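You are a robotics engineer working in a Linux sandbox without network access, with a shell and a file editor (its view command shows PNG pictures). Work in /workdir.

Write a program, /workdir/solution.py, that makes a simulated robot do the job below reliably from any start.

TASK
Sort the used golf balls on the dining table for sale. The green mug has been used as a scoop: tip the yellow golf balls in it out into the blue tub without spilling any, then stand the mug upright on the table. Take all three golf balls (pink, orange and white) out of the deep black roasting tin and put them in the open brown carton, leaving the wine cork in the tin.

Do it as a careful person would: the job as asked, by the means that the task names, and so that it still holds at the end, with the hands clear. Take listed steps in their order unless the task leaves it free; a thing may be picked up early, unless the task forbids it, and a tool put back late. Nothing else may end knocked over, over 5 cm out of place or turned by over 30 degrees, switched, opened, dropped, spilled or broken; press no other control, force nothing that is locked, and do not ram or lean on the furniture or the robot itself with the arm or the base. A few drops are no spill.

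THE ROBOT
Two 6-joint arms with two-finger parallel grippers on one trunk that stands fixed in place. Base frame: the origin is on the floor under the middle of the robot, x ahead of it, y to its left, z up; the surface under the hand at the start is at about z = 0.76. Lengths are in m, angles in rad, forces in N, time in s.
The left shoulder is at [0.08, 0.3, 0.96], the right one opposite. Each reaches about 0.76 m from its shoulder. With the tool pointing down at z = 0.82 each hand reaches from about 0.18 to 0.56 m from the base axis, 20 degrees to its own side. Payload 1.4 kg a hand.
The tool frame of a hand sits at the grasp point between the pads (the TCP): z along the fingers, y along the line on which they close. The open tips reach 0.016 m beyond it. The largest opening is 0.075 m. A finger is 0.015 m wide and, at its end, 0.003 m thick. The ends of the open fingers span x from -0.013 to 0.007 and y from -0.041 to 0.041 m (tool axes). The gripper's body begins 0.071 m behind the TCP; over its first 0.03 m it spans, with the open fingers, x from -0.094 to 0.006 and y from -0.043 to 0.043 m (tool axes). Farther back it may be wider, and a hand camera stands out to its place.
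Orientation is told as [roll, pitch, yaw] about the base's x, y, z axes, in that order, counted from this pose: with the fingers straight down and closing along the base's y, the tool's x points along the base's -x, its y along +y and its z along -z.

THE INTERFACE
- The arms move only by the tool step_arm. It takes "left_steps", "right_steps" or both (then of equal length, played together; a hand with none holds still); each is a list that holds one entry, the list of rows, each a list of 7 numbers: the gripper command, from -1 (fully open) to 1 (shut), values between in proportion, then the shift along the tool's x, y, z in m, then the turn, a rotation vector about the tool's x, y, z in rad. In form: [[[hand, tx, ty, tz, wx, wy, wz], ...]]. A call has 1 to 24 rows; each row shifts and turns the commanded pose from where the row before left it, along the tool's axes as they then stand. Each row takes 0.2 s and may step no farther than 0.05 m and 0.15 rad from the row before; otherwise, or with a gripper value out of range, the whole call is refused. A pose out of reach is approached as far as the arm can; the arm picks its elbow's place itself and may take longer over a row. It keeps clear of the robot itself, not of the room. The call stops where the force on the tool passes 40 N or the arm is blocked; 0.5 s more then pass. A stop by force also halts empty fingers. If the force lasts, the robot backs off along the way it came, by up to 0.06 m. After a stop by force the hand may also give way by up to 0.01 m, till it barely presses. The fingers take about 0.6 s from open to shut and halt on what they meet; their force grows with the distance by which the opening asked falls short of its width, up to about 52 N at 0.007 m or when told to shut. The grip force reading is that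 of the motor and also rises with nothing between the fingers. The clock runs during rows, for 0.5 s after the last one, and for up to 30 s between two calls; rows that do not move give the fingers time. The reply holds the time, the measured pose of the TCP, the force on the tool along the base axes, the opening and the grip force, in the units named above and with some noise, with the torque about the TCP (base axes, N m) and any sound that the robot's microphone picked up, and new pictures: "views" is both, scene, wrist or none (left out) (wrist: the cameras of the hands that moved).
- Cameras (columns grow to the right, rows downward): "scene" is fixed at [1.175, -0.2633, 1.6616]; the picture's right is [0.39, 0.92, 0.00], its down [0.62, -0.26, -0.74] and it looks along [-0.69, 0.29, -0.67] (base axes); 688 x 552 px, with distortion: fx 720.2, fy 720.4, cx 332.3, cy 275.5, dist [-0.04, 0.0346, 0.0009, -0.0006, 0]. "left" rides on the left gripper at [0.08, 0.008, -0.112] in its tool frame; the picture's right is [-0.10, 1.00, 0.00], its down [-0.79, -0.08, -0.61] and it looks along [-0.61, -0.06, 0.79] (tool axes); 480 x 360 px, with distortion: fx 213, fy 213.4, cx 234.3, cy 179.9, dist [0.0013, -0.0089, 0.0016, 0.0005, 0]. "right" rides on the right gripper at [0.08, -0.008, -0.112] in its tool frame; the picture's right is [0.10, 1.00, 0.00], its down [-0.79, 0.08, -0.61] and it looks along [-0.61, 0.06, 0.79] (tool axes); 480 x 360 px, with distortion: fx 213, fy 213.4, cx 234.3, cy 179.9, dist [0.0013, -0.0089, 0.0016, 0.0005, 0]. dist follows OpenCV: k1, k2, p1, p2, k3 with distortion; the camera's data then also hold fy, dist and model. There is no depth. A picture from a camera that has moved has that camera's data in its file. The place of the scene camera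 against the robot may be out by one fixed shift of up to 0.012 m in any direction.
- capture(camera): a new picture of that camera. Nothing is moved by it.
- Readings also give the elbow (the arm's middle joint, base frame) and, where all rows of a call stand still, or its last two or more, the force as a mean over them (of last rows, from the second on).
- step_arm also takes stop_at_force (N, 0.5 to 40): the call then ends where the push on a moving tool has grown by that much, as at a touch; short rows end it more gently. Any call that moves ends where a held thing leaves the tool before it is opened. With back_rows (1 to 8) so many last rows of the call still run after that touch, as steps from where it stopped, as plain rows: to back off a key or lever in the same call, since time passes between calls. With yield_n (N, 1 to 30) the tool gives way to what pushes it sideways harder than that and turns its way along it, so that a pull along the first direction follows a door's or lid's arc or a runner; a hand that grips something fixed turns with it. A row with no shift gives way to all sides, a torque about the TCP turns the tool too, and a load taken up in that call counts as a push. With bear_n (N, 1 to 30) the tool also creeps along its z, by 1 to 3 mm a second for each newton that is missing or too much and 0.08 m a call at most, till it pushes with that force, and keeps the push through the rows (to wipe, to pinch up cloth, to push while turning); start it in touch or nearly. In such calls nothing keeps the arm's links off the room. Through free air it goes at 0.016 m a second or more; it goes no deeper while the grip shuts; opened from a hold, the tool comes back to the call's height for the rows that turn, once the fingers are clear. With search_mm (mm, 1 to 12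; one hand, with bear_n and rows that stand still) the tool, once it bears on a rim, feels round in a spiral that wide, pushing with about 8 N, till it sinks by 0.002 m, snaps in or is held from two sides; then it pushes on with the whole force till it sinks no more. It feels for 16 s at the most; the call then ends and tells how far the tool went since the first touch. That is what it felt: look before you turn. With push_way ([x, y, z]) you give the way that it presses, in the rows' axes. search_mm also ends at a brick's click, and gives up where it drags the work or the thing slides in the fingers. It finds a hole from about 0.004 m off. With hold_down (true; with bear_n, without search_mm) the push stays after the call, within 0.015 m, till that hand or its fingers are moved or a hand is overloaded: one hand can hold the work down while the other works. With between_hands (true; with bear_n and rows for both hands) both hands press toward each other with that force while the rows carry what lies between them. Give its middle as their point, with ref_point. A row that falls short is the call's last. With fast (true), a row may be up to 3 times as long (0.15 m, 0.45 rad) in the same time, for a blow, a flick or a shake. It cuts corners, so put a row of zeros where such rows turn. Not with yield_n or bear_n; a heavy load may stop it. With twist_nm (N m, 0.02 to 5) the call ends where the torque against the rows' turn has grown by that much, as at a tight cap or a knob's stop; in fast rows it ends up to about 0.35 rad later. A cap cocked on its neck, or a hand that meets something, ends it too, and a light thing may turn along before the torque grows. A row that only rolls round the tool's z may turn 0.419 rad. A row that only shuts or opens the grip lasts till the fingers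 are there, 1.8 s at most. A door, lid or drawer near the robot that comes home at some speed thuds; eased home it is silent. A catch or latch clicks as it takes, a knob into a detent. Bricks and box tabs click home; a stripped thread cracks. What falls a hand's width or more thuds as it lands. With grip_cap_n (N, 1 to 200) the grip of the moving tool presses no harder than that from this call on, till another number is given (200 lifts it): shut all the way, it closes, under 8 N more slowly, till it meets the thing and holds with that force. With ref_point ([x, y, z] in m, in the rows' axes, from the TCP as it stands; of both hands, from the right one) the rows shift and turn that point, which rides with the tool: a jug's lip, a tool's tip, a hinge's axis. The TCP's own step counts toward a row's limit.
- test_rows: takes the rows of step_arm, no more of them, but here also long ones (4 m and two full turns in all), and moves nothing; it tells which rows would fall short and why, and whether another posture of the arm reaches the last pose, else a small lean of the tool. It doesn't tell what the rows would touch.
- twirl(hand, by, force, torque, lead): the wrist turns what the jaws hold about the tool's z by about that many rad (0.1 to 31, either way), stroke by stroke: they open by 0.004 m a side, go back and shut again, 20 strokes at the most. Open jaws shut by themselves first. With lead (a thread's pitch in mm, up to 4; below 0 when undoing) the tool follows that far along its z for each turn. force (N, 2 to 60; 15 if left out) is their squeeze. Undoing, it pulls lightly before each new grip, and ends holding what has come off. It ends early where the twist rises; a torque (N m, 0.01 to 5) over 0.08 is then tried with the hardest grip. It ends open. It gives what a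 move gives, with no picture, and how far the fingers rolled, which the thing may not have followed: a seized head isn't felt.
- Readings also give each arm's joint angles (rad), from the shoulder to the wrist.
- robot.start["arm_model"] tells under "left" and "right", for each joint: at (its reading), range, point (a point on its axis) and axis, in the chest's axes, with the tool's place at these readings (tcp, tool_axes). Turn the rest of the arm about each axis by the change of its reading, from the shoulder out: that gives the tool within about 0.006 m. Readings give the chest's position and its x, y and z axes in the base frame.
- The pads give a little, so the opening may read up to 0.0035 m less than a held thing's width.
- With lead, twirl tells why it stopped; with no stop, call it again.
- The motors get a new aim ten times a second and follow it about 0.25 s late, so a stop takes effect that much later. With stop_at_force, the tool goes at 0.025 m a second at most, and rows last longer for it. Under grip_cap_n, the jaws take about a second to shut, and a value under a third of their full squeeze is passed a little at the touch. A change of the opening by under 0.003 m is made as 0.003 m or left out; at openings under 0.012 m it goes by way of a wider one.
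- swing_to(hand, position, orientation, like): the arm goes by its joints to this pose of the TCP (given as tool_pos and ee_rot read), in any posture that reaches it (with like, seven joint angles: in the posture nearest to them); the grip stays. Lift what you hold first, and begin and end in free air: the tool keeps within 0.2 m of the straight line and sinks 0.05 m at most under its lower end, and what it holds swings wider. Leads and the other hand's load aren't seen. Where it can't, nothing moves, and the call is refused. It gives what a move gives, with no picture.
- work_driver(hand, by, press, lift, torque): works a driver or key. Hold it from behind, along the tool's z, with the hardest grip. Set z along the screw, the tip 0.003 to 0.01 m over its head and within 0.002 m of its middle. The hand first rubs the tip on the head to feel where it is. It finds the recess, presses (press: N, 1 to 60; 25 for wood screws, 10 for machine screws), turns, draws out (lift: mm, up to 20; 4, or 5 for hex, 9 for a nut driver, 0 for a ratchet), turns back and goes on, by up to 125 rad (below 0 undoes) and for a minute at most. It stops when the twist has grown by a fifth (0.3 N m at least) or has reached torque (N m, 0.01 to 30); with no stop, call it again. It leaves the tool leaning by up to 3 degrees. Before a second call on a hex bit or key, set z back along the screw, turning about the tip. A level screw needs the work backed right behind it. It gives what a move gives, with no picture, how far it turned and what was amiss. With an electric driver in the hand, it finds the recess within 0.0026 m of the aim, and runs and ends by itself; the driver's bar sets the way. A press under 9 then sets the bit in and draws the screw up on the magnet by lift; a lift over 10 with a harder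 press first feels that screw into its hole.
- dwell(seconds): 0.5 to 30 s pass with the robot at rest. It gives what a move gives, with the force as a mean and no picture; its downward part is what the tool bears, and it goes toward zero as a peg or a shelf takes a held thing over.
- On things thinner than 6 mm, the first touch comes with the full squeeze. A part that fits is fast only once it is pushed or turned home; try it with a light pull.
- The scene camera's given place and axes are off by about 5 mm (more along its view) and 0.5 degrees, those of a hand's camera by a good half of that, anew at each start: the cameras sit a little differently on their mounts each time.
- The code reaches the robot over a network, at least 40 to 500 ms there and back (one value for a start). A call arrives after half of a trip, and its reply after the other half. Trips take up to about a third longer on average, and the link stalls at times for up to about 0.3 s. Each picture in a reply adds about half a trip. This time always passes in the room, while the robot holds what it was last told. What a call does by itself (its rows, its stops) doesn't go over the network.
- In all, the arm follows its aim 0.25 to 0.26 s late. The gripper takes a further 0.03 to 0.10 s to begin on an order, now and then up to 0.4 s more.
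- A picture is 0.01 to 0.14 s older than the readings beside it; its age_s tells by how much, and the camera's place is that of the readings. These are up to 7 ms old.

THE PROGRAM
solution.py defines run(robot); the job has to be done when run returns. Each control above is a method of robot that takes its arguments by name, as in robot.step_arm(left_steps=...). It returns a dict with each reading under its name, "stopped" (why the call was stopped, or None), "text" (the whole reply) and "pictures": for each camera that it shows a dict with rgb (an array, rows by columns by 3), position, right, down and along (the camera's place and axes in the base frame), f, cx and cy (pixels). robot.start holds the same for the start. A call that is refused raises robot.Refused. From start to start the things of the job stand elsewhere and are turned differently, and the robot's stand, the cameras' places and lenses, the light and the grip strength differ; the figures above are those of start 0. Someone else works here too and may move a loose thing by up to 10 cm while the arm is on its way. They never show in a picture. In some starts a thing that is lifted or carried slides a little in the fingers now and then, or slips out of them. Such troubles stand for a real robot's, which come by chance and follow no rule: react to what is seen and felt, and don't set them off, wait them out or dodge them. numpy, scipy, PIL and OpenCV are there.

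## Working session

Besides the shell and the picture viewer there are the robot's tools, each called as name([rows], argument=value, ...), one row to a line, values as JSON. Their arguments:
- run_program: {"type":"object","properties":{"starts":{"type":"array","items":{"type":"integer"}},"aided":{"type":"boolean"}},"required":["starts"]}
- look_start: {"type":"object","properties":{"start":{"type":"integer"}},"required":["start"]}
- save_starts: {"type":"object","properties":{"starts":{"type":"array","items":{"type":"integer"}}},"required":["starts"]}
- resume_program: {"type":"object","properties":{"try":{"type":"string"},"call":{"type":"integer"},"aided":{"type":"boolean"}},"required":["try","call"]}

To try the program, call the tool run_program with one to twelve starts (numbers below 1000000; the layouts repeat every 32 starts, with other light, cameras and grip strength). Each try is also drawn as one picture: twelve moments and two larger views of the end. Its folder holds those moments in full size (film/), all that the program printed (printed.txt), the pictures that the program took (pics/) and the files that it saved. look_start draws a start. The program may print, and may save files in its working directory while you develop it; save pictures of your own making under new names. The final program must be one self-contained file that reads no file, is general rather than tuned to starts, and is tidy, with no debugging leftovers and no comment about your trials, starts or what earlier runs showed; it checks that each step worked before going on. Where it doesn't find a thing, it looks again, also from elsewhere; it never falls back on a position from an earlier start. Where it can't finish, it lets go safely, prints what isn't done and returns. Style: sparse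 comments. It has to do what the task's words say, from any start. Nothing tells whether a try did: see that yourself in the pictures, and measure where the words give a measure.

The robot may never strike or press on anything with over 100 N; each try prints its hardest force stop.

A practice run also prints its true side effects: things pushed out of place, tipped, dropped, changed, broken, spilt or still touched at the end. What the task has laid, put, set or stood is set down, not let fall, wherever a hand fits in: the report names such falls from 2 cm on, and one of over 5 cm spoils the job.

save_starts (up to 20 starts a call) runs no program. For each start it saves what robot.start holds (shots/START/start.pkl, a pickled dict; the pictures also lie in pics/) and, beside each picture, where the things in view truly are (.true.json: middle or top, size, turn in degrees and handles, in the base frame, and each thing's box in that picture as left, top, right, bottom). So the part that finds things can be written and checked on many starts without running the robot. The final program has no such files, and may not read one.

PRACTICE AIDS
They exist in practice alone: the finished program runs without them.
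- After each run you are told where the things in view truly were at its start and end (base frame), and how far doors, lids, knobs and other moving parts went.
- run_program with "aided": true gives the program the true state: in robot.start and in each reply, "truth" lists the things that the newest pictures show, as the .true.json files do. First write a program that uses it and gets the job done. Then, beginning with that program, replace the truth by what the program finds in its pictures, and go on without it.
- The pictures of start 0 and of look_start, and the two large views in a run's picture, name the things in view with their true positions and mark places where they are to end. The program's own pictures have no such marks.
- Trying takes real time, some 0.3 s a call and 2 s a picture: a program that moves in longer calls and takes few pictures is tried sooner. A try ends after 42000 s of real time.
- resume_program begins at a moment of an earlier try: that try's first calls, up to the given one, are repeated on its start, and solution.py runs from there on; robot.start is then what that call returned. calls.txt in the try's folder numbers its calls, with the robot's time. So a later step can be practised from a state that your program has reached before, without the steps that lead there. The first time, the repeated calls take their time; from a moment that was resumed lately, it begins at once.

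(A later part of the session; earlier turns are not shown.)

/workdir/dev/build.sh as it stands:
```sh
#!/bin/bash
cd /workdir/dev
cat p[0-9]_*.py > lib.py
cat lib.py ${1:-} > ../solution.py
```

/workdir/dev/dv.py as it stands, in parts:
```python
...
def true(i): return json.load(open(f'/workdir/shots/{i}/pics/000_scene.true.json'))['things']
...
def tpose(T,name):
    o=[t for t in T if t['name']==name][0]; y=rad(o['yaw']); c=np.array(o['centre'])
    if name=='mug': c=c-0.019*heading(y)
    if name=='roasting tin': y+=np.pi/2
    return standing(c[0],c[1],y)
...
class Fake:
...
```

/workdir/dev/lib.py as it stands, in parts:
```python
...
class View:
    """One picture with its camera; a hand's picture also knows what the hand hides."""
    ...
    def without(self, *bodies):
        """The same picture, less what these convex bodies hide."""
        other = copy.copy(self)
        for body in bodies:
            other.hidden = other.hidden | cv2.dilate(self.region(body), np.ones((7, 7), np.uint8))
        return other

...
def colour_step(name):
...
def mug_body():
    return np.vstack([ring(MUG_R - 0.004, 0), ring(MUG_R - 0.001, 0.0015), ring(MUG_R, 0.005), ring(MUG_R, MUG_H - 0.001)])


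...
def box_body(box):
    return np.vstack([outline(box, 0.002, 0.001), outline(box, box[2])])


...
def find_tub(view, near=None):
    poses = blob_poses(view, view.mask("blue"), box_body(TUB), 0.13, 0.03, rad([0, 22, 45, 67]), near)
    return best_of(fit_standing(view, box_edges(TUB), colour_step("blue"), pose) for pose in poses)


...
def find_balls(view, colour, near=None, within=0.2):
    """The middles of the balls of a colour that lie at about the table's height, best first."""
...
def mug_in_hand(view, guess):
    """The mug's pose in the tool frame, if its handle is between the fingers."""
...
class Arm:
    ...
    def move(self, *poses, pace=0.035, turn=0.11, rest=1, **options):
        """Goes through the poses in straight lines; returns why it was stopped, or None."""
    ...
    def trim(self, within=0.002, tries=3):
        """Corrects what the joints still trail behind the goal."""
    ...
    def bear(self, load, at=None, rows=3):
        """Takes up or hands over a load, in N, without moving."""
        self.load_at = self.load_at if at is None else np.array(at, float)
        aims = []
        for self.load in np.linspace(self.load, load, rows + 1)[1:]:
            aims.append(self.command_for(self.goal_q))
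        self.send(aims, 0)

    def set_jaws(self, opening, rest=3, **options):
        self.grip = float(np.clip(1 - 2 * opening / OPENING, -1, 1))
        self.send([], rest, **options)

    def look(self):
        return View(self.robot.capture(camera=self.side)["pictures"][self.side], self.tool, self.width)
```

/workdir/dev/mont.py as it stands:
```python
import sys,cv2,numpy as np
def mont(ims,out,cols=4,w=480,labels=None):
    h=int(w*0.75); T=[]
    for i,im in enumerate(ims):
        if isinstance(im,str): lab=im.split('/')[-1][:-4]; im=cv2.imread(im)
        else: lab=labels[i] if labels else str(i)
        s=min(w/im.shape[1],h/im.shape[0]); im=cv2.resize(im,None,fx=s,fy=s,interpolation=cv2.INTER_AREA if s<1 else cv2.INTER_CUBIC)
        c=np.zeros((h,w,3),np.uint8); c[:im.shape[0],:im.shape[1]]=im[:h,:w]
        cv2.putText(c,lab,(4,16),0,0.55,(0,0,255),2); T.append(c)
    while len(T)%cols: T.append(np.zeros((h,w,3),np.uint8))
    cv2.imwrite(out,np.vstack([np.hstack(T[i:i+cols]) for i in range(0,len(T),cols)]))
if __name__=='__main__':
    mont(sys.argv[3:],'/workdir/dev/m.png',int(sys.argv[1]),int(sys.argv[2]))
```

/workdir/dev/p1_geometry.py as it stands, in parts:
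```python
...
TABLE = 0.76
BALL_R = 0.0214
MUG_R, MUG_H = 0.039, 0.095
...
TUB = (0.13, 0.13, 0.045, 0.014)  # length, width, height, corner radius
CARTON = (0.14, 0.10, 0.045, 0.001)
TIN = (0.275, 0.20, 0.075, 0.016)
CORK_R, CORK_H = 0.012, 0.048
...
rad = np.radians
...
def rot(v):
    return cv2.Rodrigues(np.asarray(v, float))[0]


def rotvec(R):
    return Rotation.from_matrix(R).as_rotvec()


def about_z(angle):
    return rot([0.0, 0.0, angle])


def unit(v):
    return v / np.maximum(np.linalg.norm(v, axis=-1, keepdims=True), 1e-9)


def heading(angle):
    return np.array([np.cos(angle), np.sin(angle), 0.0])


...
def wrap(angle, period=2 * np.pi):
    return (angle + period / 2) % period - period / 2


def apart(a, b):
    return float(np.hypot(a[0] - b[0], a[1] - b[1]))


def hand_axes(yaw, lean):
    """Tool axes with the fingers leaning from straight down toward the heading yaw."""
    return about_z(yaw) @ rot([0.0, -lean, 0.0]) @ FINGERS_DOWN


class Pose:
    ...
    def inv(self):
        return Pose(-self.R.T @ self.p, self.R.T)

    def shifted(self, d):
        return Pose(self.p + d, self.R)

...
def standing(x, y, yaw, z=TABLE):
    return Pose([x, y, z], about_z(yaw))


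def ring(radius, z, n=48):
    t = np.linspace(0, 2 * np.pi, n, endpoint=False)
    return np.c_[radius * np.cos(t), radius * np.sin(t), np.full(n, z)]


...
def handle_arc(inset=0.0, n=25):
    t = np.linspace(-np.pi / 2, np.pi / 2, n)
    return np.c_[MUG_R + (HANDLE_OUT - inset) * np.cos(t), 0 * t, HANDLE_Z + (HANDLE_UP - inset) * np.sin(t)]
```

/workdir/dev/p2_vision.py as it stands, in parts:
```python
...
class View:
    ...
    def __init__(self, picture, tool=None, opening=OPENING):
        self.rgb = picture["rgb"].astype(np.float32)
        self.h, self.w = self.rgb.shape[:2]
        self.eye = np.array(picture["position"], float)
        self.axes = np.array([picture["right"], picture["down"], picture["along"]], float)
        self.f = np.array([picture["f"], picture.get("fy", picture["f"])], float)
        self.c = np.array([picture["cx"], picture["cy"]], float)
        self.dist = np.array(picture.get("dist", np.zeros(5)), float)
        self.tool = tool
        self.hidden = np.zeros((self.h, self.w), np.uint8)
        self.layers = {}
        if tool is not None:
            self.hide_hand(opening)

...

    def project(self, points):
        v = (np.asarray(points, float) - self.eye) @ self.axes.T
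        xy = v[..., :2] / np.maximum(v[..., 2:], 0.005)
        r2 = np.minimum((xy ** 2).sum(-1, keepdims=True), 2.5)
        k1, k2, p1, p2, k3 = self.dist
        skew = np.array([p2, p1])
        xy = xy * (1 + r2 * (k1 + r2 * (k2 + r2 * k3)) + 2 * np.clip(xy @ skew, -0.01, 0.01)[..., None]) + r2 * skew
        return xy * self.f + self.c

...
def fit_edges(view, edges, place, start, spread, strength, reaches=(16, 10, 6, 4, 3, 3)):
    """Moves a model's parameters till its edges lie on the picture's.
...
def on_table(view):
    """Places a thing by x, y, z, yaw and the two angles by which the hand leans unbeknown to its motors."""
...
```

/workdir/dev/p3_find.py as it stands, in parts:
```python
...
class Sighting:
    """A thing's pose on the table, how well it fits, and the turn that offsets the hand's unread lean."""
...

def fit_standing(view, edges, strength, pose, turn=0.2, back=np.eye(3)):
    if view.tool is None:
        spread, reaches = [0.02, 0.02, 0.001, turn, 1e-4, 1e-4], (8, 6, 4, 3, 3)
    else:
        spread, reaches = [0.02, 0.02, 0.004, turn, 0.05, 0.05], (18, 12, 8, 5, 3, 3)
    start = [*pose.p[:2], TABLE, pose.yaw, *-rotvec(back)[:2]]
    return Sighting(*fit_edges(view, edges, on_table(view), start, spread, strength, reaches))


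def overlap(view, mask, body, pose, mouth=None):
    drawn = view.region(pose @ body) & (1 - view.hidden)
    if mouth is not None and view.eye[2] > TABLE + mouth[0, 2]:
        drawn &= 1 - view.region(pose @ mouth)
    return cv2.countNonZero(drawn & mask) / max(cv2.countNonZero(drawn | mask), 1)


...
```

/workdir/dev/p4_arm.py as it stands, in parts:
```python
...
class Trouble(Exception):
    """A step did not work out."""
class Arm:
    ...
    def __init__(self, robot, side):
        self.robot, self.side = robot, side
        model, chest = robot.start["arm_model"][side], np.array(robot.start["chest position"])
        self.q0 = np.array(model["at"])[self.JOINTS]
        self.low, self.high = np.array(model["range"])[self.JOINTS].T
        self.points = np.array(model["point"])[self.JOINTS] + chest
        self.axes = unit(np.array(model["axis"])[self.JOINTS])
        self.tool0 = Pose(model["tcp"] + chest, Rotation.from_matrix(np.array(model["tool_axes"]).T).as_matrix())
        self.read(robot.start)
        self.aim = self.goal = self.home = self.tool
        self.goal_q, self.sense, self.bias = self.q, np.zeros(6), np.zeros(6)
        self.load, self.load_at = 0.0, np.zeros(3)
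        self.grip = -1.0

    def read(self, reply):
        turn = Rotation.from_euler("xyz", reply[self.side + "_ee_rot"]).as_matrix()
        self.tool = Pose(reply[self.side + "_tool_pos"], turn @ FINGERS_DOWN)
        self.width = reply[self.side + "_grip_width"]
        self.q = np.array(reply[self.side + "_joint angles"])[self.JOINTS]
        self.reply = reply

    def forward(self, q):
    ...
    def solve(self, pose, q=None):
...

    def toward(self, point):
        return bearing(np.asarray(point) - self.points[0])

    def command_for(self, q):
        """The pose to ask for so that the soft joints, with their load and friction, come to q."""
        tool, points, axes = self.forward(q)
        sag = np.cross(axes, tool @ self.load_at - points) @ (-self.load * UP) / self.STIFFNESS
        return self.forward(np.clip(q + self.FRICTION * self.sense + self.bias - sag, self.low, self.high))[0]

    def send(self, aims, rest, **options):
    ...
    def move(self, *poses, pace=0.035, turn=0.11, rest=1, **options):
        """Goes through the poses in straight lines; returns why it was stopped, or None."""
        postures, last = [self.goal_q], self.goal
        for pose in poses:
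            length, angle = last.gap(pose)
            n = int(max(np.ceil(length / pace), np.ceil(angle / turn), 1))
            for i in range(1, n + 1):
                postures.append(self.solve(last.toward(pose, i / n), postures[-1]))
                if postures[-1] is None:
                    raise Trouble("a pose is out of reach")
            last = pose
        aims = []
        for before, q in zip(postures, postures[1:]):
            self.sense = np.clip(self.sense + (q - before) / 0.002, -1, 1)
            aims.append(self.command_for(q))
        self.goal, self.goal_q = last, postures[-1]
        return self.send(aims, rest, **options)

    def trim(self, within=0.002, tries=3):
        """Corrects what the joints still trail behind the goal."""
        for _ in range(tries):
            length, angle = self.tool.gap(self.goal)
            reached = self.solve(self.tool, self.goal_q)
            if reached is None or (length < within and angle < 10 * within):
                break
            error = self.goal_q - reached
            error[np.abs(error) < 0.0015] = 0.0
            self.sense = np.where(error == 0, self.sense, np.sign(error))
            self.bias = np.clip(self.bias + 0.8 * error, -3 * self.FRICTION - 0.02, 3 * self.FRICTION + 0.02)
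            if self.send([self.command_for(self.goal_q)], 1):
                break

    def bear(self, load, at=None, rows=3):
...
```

```bash
cd /workdir/dev; python3 - <<'E'
s=open('p2_vision.py').read()
s=s.replace('''        self.tool = tool
        self.hidden''','''        self.tool = tool
        self.sway = 1e-4 if tool is None else 0.05  # how far the camera may lean unbeknown, in rad
        self.hidden''')
s=s.replace('''    def project(self, points):''','''    def righted(self, back, sway=0.01):
        """The same picture, with the hand's unread lean taken out."""
        other = copy.copy(self)
        other.eye = self.tool.p + back.T @ (self.eye - self.tool.p)
        other.axes, other.tool, other.sway = self.axes @ back, Pose(self.tool.p, back.T @ self.tool.R), sway
        return other

    def project(self, points):''')
open('p2_vision.py','w').write(s)
s=open('p3_find.py').read()
old=s[s.index('def fit_standing'):s.index('def overlap')]
new='''def fit_standing(view, edges, strength, pose, turn=0.2, back=np.eye(3)):
    height, reaches = (0.001, (8, 6, 4, 3, 3)) if view.tool is None else (0.004, (18, 12, 8, 5, 3, 3))
    start = [*pose.p[:2], TABLE, pose.yaw, *-rotvec(back)[:2]]
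    spread = [0.02, 0.02, height, turn, view.sway, view.sway]
    return Sighting(*fit_edges(view, edges, on_table(view), start, spread, strength, reaches))


'''
s=s.replace(old,new)
open('p3_find.py','w').write(s)
s=open('p4_arm.py').read()
s=s.replace('''                self.goal_q, self.sense, self.bias = self.q, np.zeros(6), np.zeros(6)
                return self.reply["stopped"]
        self.aim = last
        return None
''','''                self.goal_q, self.sense, self.bias = self.q, np.zeros(6), np.zeros(6)
                raise Trouble(f"the {self.side} arm was stopped: {self.reply['stopped']}")
        self.aim = last
''')
s=s.replace('"""Goes through the poses in straight lines; returns why it was stopped, or None."""','"""Goes through the poses in straight lines."""')
s=s.replace("        return self.send(aims, rest, **options)","        self.send(aims, rest, **options)")
s=s.replace('''            if self.send([self.command_for(self.goal_q)], 1):
                break
''','''            self.send([self.command_for(self.goal_q)], 1)
''')
s=s.replace('''    def toward(self, point):''','''    def reaches(self, poses, slack=0.12):
        q = None
        for pose in poses:
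            q = self.solve(pose, q)
            if self.slack(q) < slack:
                return False
        return True

    def hulls(self):
        """Convex bodies round the links and the hand."""
        joints = self.forward(self.q)[1]
        cube = np.array([[x, y, z] for x in (-1, 1) for y in (-1, 1) for z in (-1, 1)]) * 0.04
        ends = [*joints[1:], self.tool @ [-0.044, 0, -0.08]]
        links = [np.vstack([a + cube, b + cube]) for a, b in zip(ends, ends[1:])]
        return [*links, self.tool @ hand_points(self.width)]

    def toward(self, point):''')
open('p4_arm.py','w').write(s)
E
cat > p5_plan.py <<'E'
# ---------------------------------------------------------------- planning

def hand_points(opening):
    """Points on the fingers, the gripper's body, its camera and the wrist, in the tool frame."""
    fingers = [(x, side * (opening / 2 + y), 0.016 - back)
               for back in np.linspace(0, 0.076, 11)
               for x in np.linspace(0.007, -0.013 - 1.07 * back, 3 + int(back / 0.012))
               for y in (0.0, 0.003 + 0.33 * back) for side in (-1, 1)]
    body = [(x, y, z) for x in np.linspace(-0.094, 0.006, 6) for y in np.linspace(-0.05, 0.05, 6) for z in (-0.065, -0.1)]
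    camera = CAMERA + [(x, y, z) for x in (-0.014, 0.014) for y in (-0.022, 0, 0.022) for z in (-0.014, 0.014)]
    stalk = np.linspace(CAMERA, [-0.01, 0, -0.17], 6)
    wrist = np.vstack([ring(0.04, z, 8) for z in (-0.14, -0.2)]) + [-0.044, 0, 0]
    return np.vstack([fingers, body, camera, stalk, wrist])


def mug_points():
    return np.vstack([*[ring(MUG_R, z, 24) for z in np.linspace(0, MUG_H, 9)], ring(0.02, 0, 8), handle_arc(0, 13)])


def ball_points(middle):
    return middle + np.vstack([ring(BALL_R * np.cos(t), BALL_R * np.sin(t), 12) for t in rad([-75, -45, -15, 15, 45, 75])])


class Obstacle:
    """A rounded rectangle drawn up from the table, filled or as a thin wall."""

    def __init__(self, box, pose, hollow=False):
        self.box, self.inverse, self.hollow = box, pose.inv(), hollow
        self.top = pose.p[2] + box[2]

    def outside(self, points):
        e = np.abs((self.inverse @ points)[..., :2]) - np.array(self.box[:2]) / 2 + self.box[3]
        return np.linalg.norm(np.maximum(e, 0), axis=-1) + np.minimum(e.max(-1), 0) - self.box[3]

    def across(self, points):
        outside = self.outside(points)
        return np.maximum(np.abs(outside + 0.0015) - 0.0015 if self.hollow else outside, 0)


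def post(p, radius, height):
    return Obstacle((2 * radius, 2 * radius, height, radius), standing(p[0], p[1], 0.0))


def gaps(obstacles, points):
    return np.min([np.hypot(o.across(points), np.maximum(points[..., 2] - o.top, 0)) for o in obstacles], axis=0)


def rise_needed(obstacles, floor, points, margin):
    """By how much the points must rise to clear everything by the margin; below zero if they may sink."""
    rise = floor + margin - points[:, 2].min()
    for o in obstacles:
        across = o.across(points)
        near = across < margin
        if near.any():
            rise = max(rise, (o.top + np.sqrt(margin ** 2 - across[near] ** 2) - points[near, 2]).max())
    return rise


def route(start, goal, body, obstacles, floor, margin):
    """The straight way between two poses, raised wherever the body needs it."""
    length, angle = start.gap(goal)
    path = [start.toward(goal, t) for t in np.linspace(0, 1, int(max(length / 0.03, angle / 0.11)) + 2)]
    heights = [pose.p[2] + max(rise_needed(obstacles, floor, pose @ body, margin), 0) for pose in path]
    heights = ndimage.maximum_filter1d(heights, 3, mode="nearest")
    return [Pose([*pose.p[:2], z], pose.R) for pose, z in zip(path, heights)] + [goal]


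def viewpoint(arm, target, distance, yaw=None, leans=(5, 15, 25, 35, 45, 55)):
    """A pose from which the hand's camera sees the target clear of the fingers, as steeply as the arm can."""
    yaw = arm.toward(target) if yaw is None else yaw
    for lean in rad(leans):
        for turn in rad([0, 15, -15]):
            R = hand_axes(yaw + turn, lean)
            pose = Pose(target - R @ (CAMERA + distance * unit(np.array([-0.3, 0, 1]))), R)
            if arm.reaches([pose], 0.15):
                return pose
    raise Trouble(f"the {arm.side} hand cannot look there")


def plan_ball(arm, spots, obstacles, opening, in_tool, enough):
    """The tool pose with the most room that has the ball at one of the spots, given with their costs."""
    hand = hand_points(opening) - in_tool
    facing = arm.toward(spots[0][1])
    options = []
    for turn in rad(np.arange(-90, 91, 15)):
        for lean in rad([0, 10, 20, 30, 40, 50]):
            R = hand_axes(facing + turn, lean)
            if not arm.reaches([Pose(spots[0][1] - R @ in_tool + dz * UP, R) for dz in (0.09, 0.0)], 0.05):
                continue
            points = hand @ R.T
            points = points[points[:, 2] < 0.1]
            room = gaps(obstacles, np.array([spot for _, spot in spots])[:, None] + points)
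            for (cost, spot), gap in zip(spots, room):
                cost += 0.0002 * (gap < 0.004).sum() - min(gap.min(), enough) + 0.002 * abs(turn) + 0.005 * abs(lean - 0.3)
                options.append((cost, gap.min(), Pose(spot - R @ in_tool, R)))
    for _, room, pose in sorted(options, key=lambda o: o[0])[:400]:
        if arm.reaches([pose.shifted(0.09 * UP), pose]):
            return pose, room
    return None, -1.0


def plan_handle_grip(arm, mug, obstacles):
    """The tool's pose in the mug's frame: the fingers hold the handle and their tips bear on the wall."""
    options = []
    for lean in (55, 50, 45, 40):
        grip = Pose([0.056, 0, 0.056], hand_axes(np.pi, rad(lean)))
        poses = [mug @ grip.shifted(offset) for offset in HANDLE_APPROACH]
        if arm.reaches(poses):
            room = min(gaps(obstacles, pose @ hand_points(0.045)).min() for pose in poses)
            options.append((min(room, 0.016) + 1e-5 * lean, grip))
    if not options:
        raise Trouble("the mug's handle is out of reach")
    return max(options, key=lambda o: o[0])[1]


def pouring_pose(tub, way, spout, tilt, short):
    """The mug tilted toward the heading way, over the spot of its rim that lies spout from the handle's opposite."""
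    R = rot(tilt * heading(way + np.pi / 2)) @ about_z(way - spout + np.pi)
    lip = np.array([-MUG_R * np.cos(spout), -MUG_R * np.sin(spout), MUG_H])
    return Pose(tub.p - short * heading(way) - R @ lip, R)


def pour_poses(tub, way, spout, held, obstacles):
    """The mug's poses through a pour, each as low as the mug and the hand may go."""
    body = np.vstack([mug_points(), held.inv() @ hand_points(0.013)])
    poses = [pouring_pose(tub, way, spout, rad(tilt), short) for tilt, short in POUR]
    return [pose.shifted(UP * rise_needed(obstacles, TABLE + 0.03, pose @ body, 0.013)) for pose in poses]


def plan_pour(arm, tub, held, obstacles):
    """The heading and the spout with which the arm can pour from the least height."""
    options = []
    for way in rad(np.arange(45, 151, 15)):
        for spout in rad([25, 40, 55, 70, 85]):
            poses = pour_poses(tub, way, spout, held, obstacles)
            postures = [None]
            for pose in poses[::2]:
                postures.append(arm.solve(pose @ held.inv(), postures[-1]))
                if arm.slack(postures[-1]) < 0.1:
                    break
            slack = min(map(arm.slack, postures[1:]))
            if slack >= 0.1:
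                height = np.mean([pose.p[2] for pose, (tilt, _) in zip(poses, POUR) if 70 <= tilt <= 100])
                options.append((height - 0.05 * min(slack, 0.3) + 0.004 * abs(way - rad(95)), way, spout))
    if not options:
        raise Trouble("the tub is out of reach")
    return min(options)[1:]


E
python3 - <<'E'
s=open('/workdir/dev/p1_geometry.py').read()
s=s.replace('''UP = np''','''CAMERA = np.array([0.08, 0.0, -0.112])  # in the tool frame
BALL_IN_TOOL = np.array([-0.003, 0.0, 0.004])
HANDLE_APPROACH = np.array([[0.045, 0, 0.075], [0.04, 0, 0.025], [0.014, 0, 0.006], [0, 0, 0]])  # in the mug's frame
POUR = [(0, 0.085), (15, 0.06), (30, 0.04), (45, 0.03), (57, 0.028), (68, 0.028), (76, 0.028), (84, 0.028), (92, 0.028),
        (102, 0.028), (112, 0.028)]  # tilt in degrees, and how far the lip stays short of the tub's middle
UP = np''')
open('/workdir/dev/p1_geometry.py','w').write(s)
E
./build.sh; cat > t7.py <<'E'
from dv import *
import time
for i in range(0,32):
    s=start(i); T=true(i); R=Arm(Fake(s),'right'); L=Arm(Fake(s),'left')
    mug,tub,carton,tin=[tpose(T,n) for n in ('mug','clean-ball tub','sale carton','roasting tin')]
    obs=[Obstacle(TUB,tub,True),Obstacle(CARTON,carton,True),Obstacle(TIN,tin,True)]
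    t0=time.time(); g=plan_handle_grip(R,mug,obs); lean=np.degrees(np.arccos(-g.R[2,2]))
    room=min(gaps(obs,mug@g.shifted(o)@hand_points(.045)).min() for o in HANDLE_APPROACH)
    way,sp=plan_pour(R,tub,g.inv(),obs); P=pour_poses(tub,way,sp,g.inv(),obs)
    lip=np.array([-MUG_R*np.cos(sp),-MUG_R*np.sin(sp),MUG_H]); t1=time.time()
    line=f'{i:2d} lean {lean:.0f} {room:.3f} way {np.degrees(way):.0f} {np.degrees(sp):.0f} lipz {[round(float((p@lip)[2]),3) for p in P[4::2]]} {t1-t0:.1f}s'
    try: w=viewpoint(L,tub.p+.03*UP,.58,rad(-65),(30,36,42,50)); line+=f' watch {w.p.round(2)}'
    except Trouble: line+=' NOWATCH'
    cork=[t for t in T if 'cork' in t['name']][0]['centre']
    b=tin@[.073,0,.025]; p,room=plan_ball(L,[(0,b)],obs+[post(cork,CORK_R,CORK_H)],.066,BALL_IN_TOOL,.02)
    line+=f' pink {np.degrees(np.arccos(-p.R[2,2])):.0f} {room:.3f}' if p else ' NOPINK'
    p,room=plan_ball(L,[(0,carton@[0,0,.025])],obs,.052,BALL_IN_TOOL,.01)
    line+=f' carton {np.degrees(np.arccos(-p.R[2,2])):.0f} {np.degrees(wrap(p.yaw+np.pi)):.0f} {room:.3f} {time.time()-t1:.1f}s' if p else ' NOCARTON'
    print(line)
for p in ([.27,-.40,.95],[.3,-.42,.97],[.3,-.38,.97]): print(R.slack(R.solve(Pose(p,hand_axes(R.toward(p),0)))))
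E
python3 t7.py
```

```text
 0 lean 55 0.063 way 105 55 lipz [0.855, 0.829, 0.816, 0.804] 0.7s watch [0.36 0.28 1.1 ] pink 40 0.023 carton 20 -15 0.010 0.8s
 1 lean 55 0.074 way 90 40 lipz [0.855, 0.826, 0.817, 0.804] 0.5s watch [0.44 0.13 1.1 ] pink 40 0.025 carton 30 -18 0.010 0.8s
 2 lean 55 0.062 way 105 40 lipz [0.855, 0.829, 0.817, 0.804] 0.5s watch [0.41 0.18 1.1 ] pink 40 0.024 carton 30 -12 0.013 0.8s
 3 lean 55 0.063 way 105 40 lipz [0.855, 0.828, 0.817, 0.804] 0.5s watch [0.39 0.21 1.1 ] pink 40 0.022 carton 20 -11 0.013 0.7s
 4 lean 55 0.032 way 105 40 lipz [0.855, 0.826, 0.817, 0.804] 0.4s watch [0.34 0.14 1.1 ] pink 40 0.025 carton 20 -1 0.016 0.6s
 5 lean 55 0.062 way 105 55 lipz [0.855, 0.827, 0.817, 0.806] 0.5s watch [0.37 0.27 1.1 ] pink 40 0.023 carton 20 -15 0.011 0.7s
 6 lean 55 0.062 way 90 40 lipz [0.855, 0.826, 0.817, 0.804] 0.5s watch [0.42 0.16 1.1 ] pink 40 0.025 carton 30 -21 0.011 1.1s
 7 lean 55 0.063 way 105 55 lipz [0.855, 0.828, 0.817, 0.804] 0.6s watch [0.34 0.33 1.06] pink 40 0.021 carton 20 -12 0.012 0.6s
 8 lean 55 0.063 way 105 55 lipz [0.855, 0.826, 0.817, 0.808] 0.5s watch [0.35 0.32 1.06] pink 40 0.022 carton 20 -10 0.011 0.7s
 9 lean 55 0.072 way 105 55 lipz [0.855, 0.829, 0.817, 0.804] 0.5s watch [0.39 0.24 1.1 ] pink 40 0.021 carton 20 -14 0.014 0.8s
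10 lean 55 0.042 way 105 55 lipz [0.855, 0.829, 0.817, 0.804] 0.9s watch [0.43 0.28 1.1 ] pink 40 0.021 carton 30 -12 0.013 1.2s
11 lean 55 0.040 way 105 40 lipz [0.855, 0.826, 0.817, 0.804] 0.8s watch [0.39 0.19 1.1 ] pink 40 0.023 carton 20 -10 0.010 1.1s
12 lean 55 0.065 way 105 40 lipz [0.855, 0.829, 0.816, 0.804] 0.7s watch [0.36 0.14 1.1 ] pink 40 0.022 carton 20 -16 0.014 1.4s
13 lean 55 0.074 way 90 40 lipz [0.855, 0.826, 0.817, 0.804] 0.5s watch [0.4  0.16 1.1 ] pink 40 0.025 carton 20 -19 0.010 0.7s
14 lean 55 0.074 way 90 40 lipz [0.855, 0.826, 0.817, 0.804] 0.5s watch [0.39 0.16 1.1 ] pink 40 0.025 carton 20 -6 0.016 0.7s
15 lean 55 0.064 way 90 40 lipz [0.855, 0.826, 0.817, 0.804] 0.5s watch [0.38 0.1  1.1 ] pink 40 0.026 carton 40 -19 0.006 1.2s
16 lean 55 0.063 way 105 55 lipz [0.855, 0.828, 0.817, 0.805] 0.5s watch [0.35 0.28 1.1 ] pink 40 0.023 carton 20 -12 0.010 0.6s
17 lean 55 0.060 way 105 40 lipz [0.855, 0.827, 0.817, 0.804] 0.5s watch [0.34 0.22 1.1 ] pink 40 0.022 carton 20 -8 0.012 0.4s
18 lean 55 0.063 way 105 40 lipz [0.855, 0.829, 0.816, 0.804] 0.5s watch [0.36 0.22 1.1 ] pink 40 0.021 carton 20 -13 0.013 0.7s
19 lean 55 0.063 way 105 40 lipz [0.855, 0.828, 0.817, 0.804] 0.7s watch [0.37 0.15 1.1 ] pink 40 0.025 carton 30 -17 0.011 1.5s
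20 lean 55 0.067 way 105 40 lipz [0.855, 0.828, 0.817, 0.804] 0.5s watch [0.35 0.19 1.1 ] pink 40 0.023 carton 20 -14 0.010 0.9s
21 lean 55 0.038 way 90 40 lipz [0.855, 0.826, 0.817, 0.804] 0.7s watch [0.38 0.11 1.1 ] pink 40 0.022 carton 30 -15 0.014 0.9s
22 lean 55 0.062 way 105 55 lipz [0.855, 0.826, 0.817, 0.808] 0.6s watch [0.38 0.27 1.1 ] pink 40 0.024 carton 20 -10 0.010 1.0s
23 lean 55 0.074 way 105 40 lipz [0.855, 0.828, 0.817, 0.804] 0.6s watch [0.36 0.16 1.1 ] pink 40 0.025 carton 20 0 0.015 0.8s
24 lean 55 0.062 way 105 55 lipz [0.855, 0.828, 0.817, 0.806] 0.8s watch [0.39 0.26 1.1 ] pink 40 0.021 carton 20 -10 0.013 1.2s
25 lean 55 0.063 way 105 40 lipz [0.855, 0.828, 0.817, 0.804] 0.6s watch [0.36 0.18 1.1 ] pink 40 0.023 carton 20 -15 0.010 0.8s
26 lean 55 0.045 way 105 40 lipz [0.855, 0.829, 0.817, 0.804] 0.5s watch [0.35 0.16 1.1 ] pink 40 0.026 carton 40 -9 0.009 1.1s
27 lean 55 0.062 way 105 55 lipz [0.855, 0.827, 0.817, 0.817] 0.6s watch [0.38 0.25 1.1 ] pink 40 0.024 carton 20 6 0.017 0.7s
28 lean 55 0.063 way 105 55 lipz [0.855, 0.828, 0.817, 0.805] 0.5s watch [0.4  0.23 1.1 ] pink 40 0.022 carton 30 -13 0.014 0.9s
29 lean 55 0.063 way 120 40 lipz [0.855, 0.829, 0.817, 0.804] 0.5s watch [0.32 0.31 1.06] pink 40 0.022 carton 20 4 0.017 0.4s
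30 lean 55 0.046 way 105 40 lipz [0.855, 0.828, 0.817, 0.804] 0.5s watch [0.35 0.17 1.1 ] pink 40 0.020 carton 20 -13 0.013 0.7s
31 lean 55 0.062 way 120 55 lipz [0.855, 0.829, 0.816, 0.818] 0.5s watch [0.35 0.35 1.06] pink 40 0.021 carton 20 -5 0.012 0.5s
0.3388561598986157
0.24734133069779185
0.25482858066453984
```

```bash
cd /workdir/dev; ls; wc -l p*.py; cat > p6_task.py <<'E'
# ---------------------------------------------------------------- the job

FINDERS = {"mug": find_mug, "tub": find_tub, "carton": find_carton, "tin": find_tin}
BOXES = {"tub": TUB, "carton": CARTON, "tin": TIN}
COLOURS = ("orange", "white", "pink")


class Job:
    def __init__(self, robot):
        self.robot = robot
        self.left, self.right = Arm(robot, "left"), Arm(robot, "right")
        self.places, self.balls, self.cork = {}, {}, None
        self.offset = np.zeros(3)  # of the scene camera
        self.held = None  # the mug in the right tool's frame
        self.marks = {}

    # ---- knowing where things are

    def overview(self, picture=None):
        view = View(picture or self.robot.capture(camera="scene")["pictures"]["scene"])
        view.eye += self.offset
        return view.without(*self.left.hulls(), *self.right.hulls())

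    def survey(self, view, names=FINDERS):
        for name in names:
            sighting = FINDERS[name](view)
            if sighting:
                self.places[name] = sighting.pose

    def bodies(self, *names):
        return [self.places[n] @ (mug_body() if n == "mug" else box_body(BOXES[n])) for n in names if n in self.places]

    def obstacles(self, hollow=(), skip=()):
        found = [Obstacle(box, self.places[n], n in hollow) for n, box in BOXES.items() if n in self.places]
        if "mug" in self.places and "mug" not in skip:
            mug = self.places["mug"]
            found += [post(mug.p, MUG_R, MUG_H), post(mug @ [MUG_R + 0.02, 0, 0], 0.02, MUG_H)]
        if self.cork is not None:
            found.append(post(self.cork, CORK_R, CORK_H))
        return found + [post(p, BALL_R, 2 * BALL_R + 0.003) for colour, p in self.balls.items() if colour not in skip]

    def holder(self, p):
        """The name of the box in which a point lies, or None."""
        return next((n for n, box in BOXES.items() if n in self.places and Obstacle(box, self.places[n]).outside(p) < 0), None)

    def in_front(self, view, name):
        """The picture less the other things, as far as they stand between the camera and this one."""
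        reach = apart(self.places[name].p, view.eye) if name in self.places else 0.0
        return view.without(*self.bodies(*[n for n in self.places if n != name and apart(self.places[n].p, view.eye) < reach]))

    def inspect(self, arm, name, distance, **options):
        """Looks at a thing from close by; where it isn't found there, looks for it from elsewhere."""
        sweep = [np.array([0.5, y, TABLE]) for y in ((-0.3, -0.1, 0.1) if arm is self.right else (0.3, 0.1, -0.1))]
        for _ in range(6):
            known = name in self.places
            target = self.places[name].p if known else sweep[0]
            self.travel(arm, viewpoint(arm, target + 0.04 * UP, distance if known else 0.36), **options)
            view = arm.look()
            sighting = FINDERS[name](view)
            if sighting:
                self.places[name] = sighting.pose
                if known and apart(sighting.pose.p, target) < 0.04:
                    return view.righted(sighting.back)
                continue
            self.places.pop(name, None)
            self.survey(self.overview(), [name])
            if not known or (name in self.places and apart(self.places[name].p, target) < 0.02):
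                sweep, distance = sweep[1:] + sweep[:1], distance + 0.04
        raise Trouble(f"the {name} is not to be found")

    # ---- moving

    def travel(self, arm, goal, load=None, rest=2):
        """Takes the hand to a pose, over whatever stands on the table."""
        body = hand_points(arm.width) if load is None else np.vstack([hand_points(arm.width), load])
        floor = TABLE + (MUG_H if load is None else TUB[2])
        arm.move(*route(arm.goal, goal, body, self.obstacles(), floor, 0.02), rest=rest)

    def park(self, arm):
        spot = np.array([0.29, 0.4 if arm is self.left else -0.4, 0.96])
        self.travel(arm, Pose(spot, hand_axes(arm.toward(spot), 0.0)))

    # ---- the mug

    def mark_tub(self):
        """Finds the tub for the pouring hand, and notes where the other two cameras see it."""
        self.inspect(self.right, "tub", 0.26)
        seen = find_tub(self.overview())
        if seen and apart(seen.pose.p, self.places["tub"].p) < 0.045:
            self.offset += (self.places["tub"].p - seen.pose.p) * [1, 1, 0]

    def watch_tub(self):
        self.travel(self.left, viewpoint(self.left, self.places["tub"].p + 0.03 * UP, 0.58, rad(-65), (30, 36, 42, 50)))

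    def take_mug(self):
        arm, mug = self.right, self.places["mug"]
        grip = plan_handle_grip(arm, mug, self.obstacles(skip=["mug"]))
        back = np.eye(3)
        for stage, (offset, opening) in enumerate(zip(HANDLE_APPROACH, (0.045, 0.045, 0.036, 0.03))):
            goal = mug @ grip.shifted(offset)
            arm.set_jaws(opening, 0)
            if stage == 0:
                self.travel(arm, goal, rest=1)
            else:
                arm.move(Pose(goal.p, back @ goal.R), pace=0.015)
            arm.trim()
            sighting = fit_standing(arm.look(), mug_edges, colour_step("green"), mug, 0.01, back)
            if sighting.met < 0.6 or apart(sighting.pose.p, mug.p) > (0.025, 0.015, 0.01, 0.008)[stage]:
                self.leave_mug(mug)
                raise Trouble("the mug is not where it was")
            mug, back = sighting.pose, sighting.back
        self.places["mug"] = mug
        arm.set_jaws(0.0, 5, grip_cap_n=200)
        if not 0.008 < arm.width < 0.018:
            self.leave_mug(mug)
            raise Trouble("the handle is not between the fingers")
        self.held, self.mug_back = grip.inv(), back
        self.mug_spot = arm.goal @ self.held
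        arm.bear(4.0, self.held @ [0.003, 0, 0.045])
        arm.move(arm.goal.shifted(0.025 * UP), pace=0.006, rest=2)

    def leave_mug(self, mug):
        arm = self.right
        arm.set_jaws(0.045)
        arm.move(arm.goal.shifted(mug.R @ [0.025, 0, 0.015]), arm.goal.shifted(mug.R @ [0.03, 0, 0.06]), pace=0.015)

    def check_mug(self):
        """Measures how the mug sits in the hand; returns by how far its rim has shifted."""
        arm = self.right
        held, met = mug_in_hand(arm.look(), self.held) if arm.width > 0.006 else (None, 0.0)
        if met < 0.6:
            raise Trouble("the mug has left the hand")
        shift = np.linalg.norm((held @ ring(MUG_R, MUG_H, 8)) - (self.held @ ring(MUG_R, MUG_H, 8)), axis=1).max()
        if shift > 0.012:
            self.held = held
            arm.load_at = held @ [0.003, 0, 0.045]
        return shift

    def carry_mug(self, *poses, **options):
        self.right.move(*[pose @ self.held.inv() for pose in poses], **options)

    def pour(self):
        arm = self.right
        self.check_mug()
        tub, obstacles = self.places["tub"], self.obstacles(hollow=["tub"], skip=["mug"])
        way, spout = plan_pour(arm, tub, self.held, obstacles)
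        poses = pour_poses(tub, way, spout, self.held, obstacles)
        body = np.vstack([mug_points(), self.held.inv() @ hand_points(arm.width)])
        way_there = route(arm.goal @ self.held, poses[0], body, self.obstacles(skip=["mug"]), TABLE + 0.02, 0.015)
        self.carry_mug(*way_there, pace=0.02, turn=0.08)
        self.check_mug()
        self.carry_mug(*poses[1:5], pace=0.015, turn=0.07)
        arm.trim()
        self.check_mug()
        self.left.look()
        self.overview()
        for pose in poses[5:9]:
            self.carry_mug(pose, pace=0.01, turn=0.03, rest=2)
            self.left.look()
        arm.load = 3.1
        self.carry_mug(*poses[9:], pace=0.01, turn=0.05, rest=4)
        self.check_mug()
        self.carry_mug(*poses[-2::-1], *way_there[::-1], pace=0.025, turn=0.1)

    def stand_mug(self):
        arm, spot = self.right, self.mug_spot
        self.check_mug()
        self.carry_mug(spot.shifted(0.006 * UP), pace=0.006)
        arm.bear(0.0)
        self.carry_mug(spot, pace=0.004)
        self.held = None
        self.leave_mug(spot)

    def empty_mug(self):
        self.watch_tub()
        self.mark_tub()
        self.left.look()
        self.inspect(self.right, "mug", 0.26)
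        self.take_mug()
        self.pour()
        self.stand_mug()
        self.inspect(self.right, "mug", 0.26)
        self.inspect(self.right, "tub", 0.26)
        self.park(self.right)

    # ---- the balls

    def note_balls(self, view, box):
        for colour in COLOURS:
            inside = [p for p in find_balls(view, colour, self.places[box].p) if self.holder(p) == box]
            if inside:
                self.balls[colour] = inside[0]

    def pick(self, arm, colour):
        ball = self.balls[colour]
        goal, room = plan_ball(arm, [(0.0, ball)], self.obstacles(BOXES, [colour]), 0.066, BALL_IN_TOOL, 0.02)
        if goal is None:
            raise Trouble(f"the {colour} ball is out of reach")
        arm.set_jaws(0.066, 0)
        for stage, height in enumerate((0.09, 0.04, 0.0)):
            pose = Pose(ball - goal.R @ BALL_IN_TOOL + height * UP, goal.R)
            if stage == 0:
                self.travel(arm, pose, rest=1)
            else:
                arm.move(pose, pace=0.02)
            arm.trim()
            view = arm.look()
            near = find_balls(view, colour, ball, 0.04)
            if not near:
                raise Trouble(f"the {colour} ball is not where it was")
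            ball = near[0]
        arm.set_jaws(0.0, 6, grip_cap_n=30)
        arm.bear(0.45, BALL_IN_TOOL, 1)
        arm.move(arm.goal.shifted(0.09 * UP), pace=0.02)
        if not 0.036 < arm.width < 0.047:
            raise Trouble(f"the {colour} ball is not in the hand")
        del self.balls[colour]

    def put(self, arm, colour, box):
        load = ball_points(BALL_IN_TOOL)
        view = self.inspect(arm, box, 0.24, load=load)
        self.note_balls(view.without(view.tool @ load), box)
        place, size = self.places[box], BOXES[box]
        last = sum(self.holder(p) == box for p in self.balls.values()) > 1
        obstacles = self.obstacles(BOXES)
        spots = []
        for x in np.linspace(-1, 1, 9) * (size[0] / 2 - 0.032):
            for y in np.linspace(-1, 1, 5) * (size[1] / 2 - 0.032):
                for drop in (0.002, 0.007):
                    p = place @ [x, y, BALL_R + 0.002 + drop]
                    room = min(o.across(p) for o in obstacles) - BALL_R
                    spots.append((0.3 * drop - min(room, 0.008) - (0.0 if last else 0.15 * abs(x) + 0.05 * abs(y)), p))
        spots = sorted(spots, key=lambda s: s[0])[:50]
        goal, room = plan_ball(arm, spots, obstacles, 0.052, BALL_IN_TOOL, 0.008)
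        if goal is None:
            raise Trouble(f"the {box} is out of reach")
        self.travel(arm, goal.shifted(0.055 * UP), load, 1)
        arm.trim()
        arm.look()
        arm.move(goal, pace=0.012)
        arm.trim()
        arm.bear(0.0, rows=1)
        arm.set_jaws(0.052, 4)
        arm.move(goal.shifted(0.09 * UP), pace=0.02)
        self.balls[colour] = goal @ BALL_IN_TOOL

    def move_balls(self):
        arm = self.left
        self.note_balls(self.inspect(arm, "tin", 0.34), "tin")
        for colour in COLOURS:
            self.pick(arm, colour)
            self.put(arm, colour, "carton")
        self.inspect(arm, "carton", 0.24)
        self.park(arm)


def run(robot):
    job = Job(robot)
    job.survey(job.overview(robot.start["pictures"]["scene"]))
    job.empty_mug()
    job.move_balls()
E
cat > devlog.py <<'E'


import pickle, traceback, time
np.set_printoptions(precision=4,suppress=True,linewidth=200)
class Spy:
    def __init__(s,robot):
        s.r=robot; s.start=robot.start; s.Refused=robot.Refused; s.log=[('start',{},robot.start)]; s.truth=robot.start.get('truth')
    def __getattr__(s,n):
        f=getattr(s.r,n)
        def call(**kw):
            try: o=f(**kw)
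            except s.Refused as e:
                s.log.append((n,kw,{'refused':str(e)})); raise
            s.log.append((n,kw,o))
            if o.get('stopped'): print('   STOPPED',len(s.log)-1,o['stopped'])
            if o.get('heard'): print('   heard',len(s.log)-1,o['heard'])
            return o
        return call
    def dump(s): pickle.dump(s.log,open('log.pkl','wb'))
_run=run
def run(robot):
    spy=Spy(robot); t=time.time()
    try: _run(spy)
    except Exception: print(traceback.format_exc()[-700:])
    print('calls',len(spy.log),'real %.0f'%(time.time()-t))
    spy.dump()
E
./build.sh devlog.py; python3 -c "import sys; sys.path.insert(0,'/workdir'); import solution"
```

```text
build.sh
colors.py
devlog.py
dv.py
e1.py
e2.py
e3.py
kin.py
last.sh
lib.py
m.png
mont.py
p1_geometry.py
p2_vision.py
p3_find.py
p4_arm.py
p5_plan.py
pour_search.py
sheet.py
sheet0.png
sheet1.png
sheet2.png
sheet3.png
t1.py
t2.py
t3.py
t4.py
t5.py
t6.py
t7.py
util.py
  116 p1_geometry.py
  255 p2_vision.py
  230 p3_find.py
  149 p4_arm.py
  149 p5_plan.py
   28 pour_search.py
  927 total
```

run_program(starts=[0,7], aided=true)

```text
start 0: the program ran to its end; ended at 103 s after 66 calls; force stops 0; side effects: none; picture: runs/007_start0/film.png
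truly, at the start (base frame, m): mug middle [0.522, -0.235, 0.807], turned 180.0 degrees; clean-ball tub middle [0.572, 0.028, 0.782], turned 173.0 degrees; muddy golf ball middle [0.543, -0.222, 0.788], turned -77.0 degrees; golf ball middle [0.537, -0.248, 0.822], turned 21.0 degrees; dining table top [0.496, 0.015, 0.76], turned -90.0 degrees; muddy golf ball middle [0.426, 0.215, 0.785], turned -90.0 degrees; sale carton middle [0.421, -0.065, 0.782], turned -90.0 degrees; muddy golf ball middle [0.566, 0.215, 0.785], turned -90.0 degrees; muddy golf ball middle [0.496, 0.215, 0.785], turned -90.0 degrees; roasting tin middle [0.493, 0.215, 0.797], turned -90.0 degrees; wine cork middle [0.606, 0.15, 0.786], turned -90.0 degrees; monoxide detector test button middle [0.666, 0.301, 0.797], slid to -0.0 (shut 0.0, open 0.003); monoxide detector middle [0.699, 0.33, 0.777], turned -90.0 degrees; battery tester middle [0.691, 0.184, 0.777], turned -90.0 degrees; food pouch middle [0.715, -0.295, 0.767]; monoxide detector battery flap middle [0.726, 0.33, 0.798], turned to -0.0 degrees (shut 0.0, open 120.0)
truly, at the end (base frame, m): mug middle [0.522, -0.233, 0.807], turned 180.0 degrees; clean-ball tub middle [0.572, 0.032, 0.782], turned 173.0 degrees; muddy golf ball middle [0.593, 0.026, 0.785], turned 30.0 degrees; golf ball middle [0.535, 0.067, 0.785], turned 136.0 degrees; dining table top [0.496, 0.015, 0.76], turned -90.0 degrees; muddy golf ball middle [0.426, 0.215, 0.785], turned -90.0 degrees; sale carton middle [0.421, -0.065, 0.782], turned -90.0 degrees; muddy golf ball middle [0.566, 0.215, 0.785], turned -90.0 degrees; muddy golf ball middle [0.496, 0.215, 0.785], turned -90.0 degrees; roasting tin middle [0.493, 0.215, 0.797], turned -90.0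 degrees; wine cork middle [0.606, 0.15, 0.786], turned -90.0 degrees; monoxide detector test button middle [0.666, 0.301, 0.797], slid to -0.0 (shut 0.0, open 0.003); battery tester middle [0.691, 0.184, 0.777], turned -90.0 degrees; monoxide detector middle [0.699, 0.33, 0.777], turned -90.0 degrees; pound coin middle [0.681, 0.074, 0.765], turned -148.0 degrees; battery tester contact slider middle [0.709, 0.149, 0.801], slid to 0.0 (shut 0.0, open 0.01)
truly, parts that move: monoxide detector test button slides from 0 (shut) to 3 (open) mm: -0 at the start, -0 to -0 on the way, -0 at the end; monoxide detector battery flap turns from 0 (shut) to 120 (open) degrees: -0 at the start, -0 to -0 on the way, -0 at the end; vacuum sealer start button slides from 0 (shut) to 3 (open) mm: -0 at the start, -0 to -0 on the way, -0 at the end; label printer balls button slides from 0 (shut) to 3 (open) mm: -0 at the start, -0 to -0 on the way, -0 at the end; label printer wine button slides from 0 (shut) to 3 (open) mm: -0 at the start, -0 to -0 on the way, -0 at the end; label printer power switch turns from -9 (shut) to 9 (open) degrees: -9 at the start, -9 to -9 on the way, -9 at the end; label printer freezer button slides from 0 (shut) to 3 (open) mm: -0 at the start, -0 to -0 on the way, -0 at the end; battery tester contact slider slides from 0 (shut) to 10 (open) mm: 0 at the start, 0 to 0 on the way, 0 at the end
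Traceback (most recent call last):
  File "solution.py", line 1183, in run
    try: _run(spy)
         ~~~~^^^^^
  File "solution.py", line 1160, in run
    job.move_balls()
    ~~~~~~~~~~~~~~^^
  File "solution.py", line 1150, in move_balls
    self.pick(arm, colour)
    ~~~~~~~~~^^^^^^^^^^^^^
  File "solution.py", line 1109, in pick
    raise Trouble(f"the {colour} ball is not where it was")
<run_path>.Trouble: the orange ball is not where it was

calls 67 real 324

start 7: the program ran to its end; ended at 114 s after 68 calls; force stops 0; side effects: none; picture: runs/007_start7/film.png
truly, at the start (base frame, m): mug middle [0.523, -0.205, 0.807], turned 179.0 degrees; clean-ball tub middle [0.575, 0.056, 0.782], turned -2.0 degrees; muddy golf ball middle [0.544, -0.194, 0.788], turned -78.0 degrees; golf ball middle [0.538, -0.219, 0.822], turned 19.0 degrees; dining table top [0.502, 0.045, 0.76], turned -91.0 degrees; muddy golf ball middle [0.437, 0.247, 0.785], turned -91.0 degrees; sale carton middle [0.425, -0.033, 0.782], turned -91.0 degrees; muddy golf ball middle [0.577, 0.243, 0.785], turned -91.0 degrees; muddy golf ball middle [0.507, 0.245, 0.785], turned -91.0 degrees; roasting tin middle [0.504, 0.245, 0.797], turned -91.0 degrees; wine cork middle [0.615, 0.177, 0.786], turned -91.0 degrees; monoxide detector test button middle [0.679, 0.327, 0.797], slid to -0.0 (shut 0.0, open 0.003); monoxide detector middle [0.712, 0.355, 0.777], turned -91.0 degrees; battery tester middle [0.701, 0.209, 0.777], turned -91.0 degrees; food pouch middle [0.714, -0.27, 0.767]; battery tester contact slider middle [0.718, 0.174, 0.801], slid to 0.0 (shut 0.0, open 0.01)
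truly, at the end (base frame, m): mug middle [0.523, -0.208, 0.807], turned 175.0 degrees; clean-ball tub middle [0.572, 0.064, 0.782], turned 1.0 degrees; muddy golf ball middle [0.603, 0.093, 0.785], turned -1.0 degrees; golf ball middle [0.542, 0.023, 0.785], turned 152.0 degrees; dining table top [0.502, 0.045, 0.76], turned -91.0 degrees; muddy golf ball middle [0.437, 0.247, 0.785], turned -91.0 degrees; sale carton middle [0.425, -0.033, 0.782], turned -91.0 degrees; muddy golf ball middle [0.577, 0.243, 0.785], turned -91.0 degrees; muddy golf ball middle [0.507, 0.245, 0.785], turned -91.0 degrees; roasting tin middle [0.504, 0.245, 0.797], turned -91.0 degrees; wine cork middle [0.615, 0.177, 0.786], turned -91.0 degrees; monoxide detector test button middle [0.679, 0.327, 0.797], slid to -0.0 (shut 0.0, open 0.003); battery tester middle [0.701, 0.209, 0.777], turned -91.0 degrees; monoxide detector middle [0.712, 0.355, 0.777], turned -91.0 degrees; battery tester contact slider middle [0.718, 0.174, 0.801], slid to 0.0 (shut 0.0, open 0.01); pound coin middle [0.689, 0.1, 0.765], turned -150.0 degrees
truly, parts that move: monoxide detector test button slides from 0 (shut) to 3 (open) mm: -0 at the start, -0 to -0 on the way, -0 at the end; battery tester contact slider slides from 0 (shut) to 10 (open) mm: 0 at the start, 0 to 0 on the way, 0 at the end; vacuum sealer start button slides from 0 (shut) to 3 (open) mm: -0 at the start, -0 to -0 on the way, -0 at the end; vacuum sealer stop button slides from 0 (shut) to 3 (open) mm: -0 at the start, -0 to -0 on the way, -0 at the end; label printer balls button slides from 0 (shut) to 3 (open) mm: -0 at the start, -0 to -0 on the way, -0 at the end; label printer wine button slides from 0 (shut) to 3 (open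) mm: -0 at the start, -0 to -0 on the way, -0 at the end; label printer power switch turns from -9 (shut) to 9 (open) degrees: -9 at the start, -9 to -9 on the way, -9 at the end; label printer freezer button slides from 0 (shut) to 3 (open) mm: -0 at the start, -0 to -0 on the way, -0 at the end
Traceback (most recent call last):
  File "solution.py", line 1183, in run
    try: _run(spy)
         ~~~~^^^^^
  File "solution.py", line 1160, in run
    job.move_balls()
    ~~~~~~~~~~~~~~^^
  File "solution.py", line 1150, in move_balls
    self.pick(arm, colour)
    ~~~~~~~~~^^^^^^^^^^^^^
  File "solution.py", line 1109, in pick
    raise Trouble(f"the {colour} ball is not where it was")
<run_path>.Trouble: the orange ball is not where it was

calls 69 real 366
```

```bash
cd /workdir; ls runs/007_start0/pics/*.png | tr '\n' ' '; python3 dev/mont.py 5 384 $(ls runs/007_start0/pics/*.png | tail -n +4)
```

```text
runs/007_start0/pics/000_left.png runs/007_start0/pics/000_right.png runs/007_start0/pics/000_scene.png runs/007_start0/pics/004_right.png runs/007_start0/pics/005_scene.png runs/007_start0/pics/006_left.png runs/007_start0/pics/008_right.png runs/007_start0/pics/014_right.png runs/007_start0/pics/018_right.png runs/007_start0/pics/020_right.png runs/007_start0/pics/026_right.png runs/007_start0/pics/031_right.png runs/007_start0/pics/034_right.png runs/007_start0/pics/039_right.png runs/007_start0/pics/040_left.png runs/007_start0/pics/041_scene.png runs/007_start0/pics/043_left.png runs/007_start0/pics/045_left.png runs/007_start0/pics/048_left.png runs/007_start0/pics/050_left.png runs/007_start0/pics/053_right.png runs/007_start0/pics/057_right.png runs/007_start0/pics/067_right.png runs/007_start0/pics/069_right.png runs/007_start0/pics/073_left.png runs/007_start0/pics/077_left.png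 runs/007_start0/pics/079_left.png runs/007_start0/pics/081_left.png 
```

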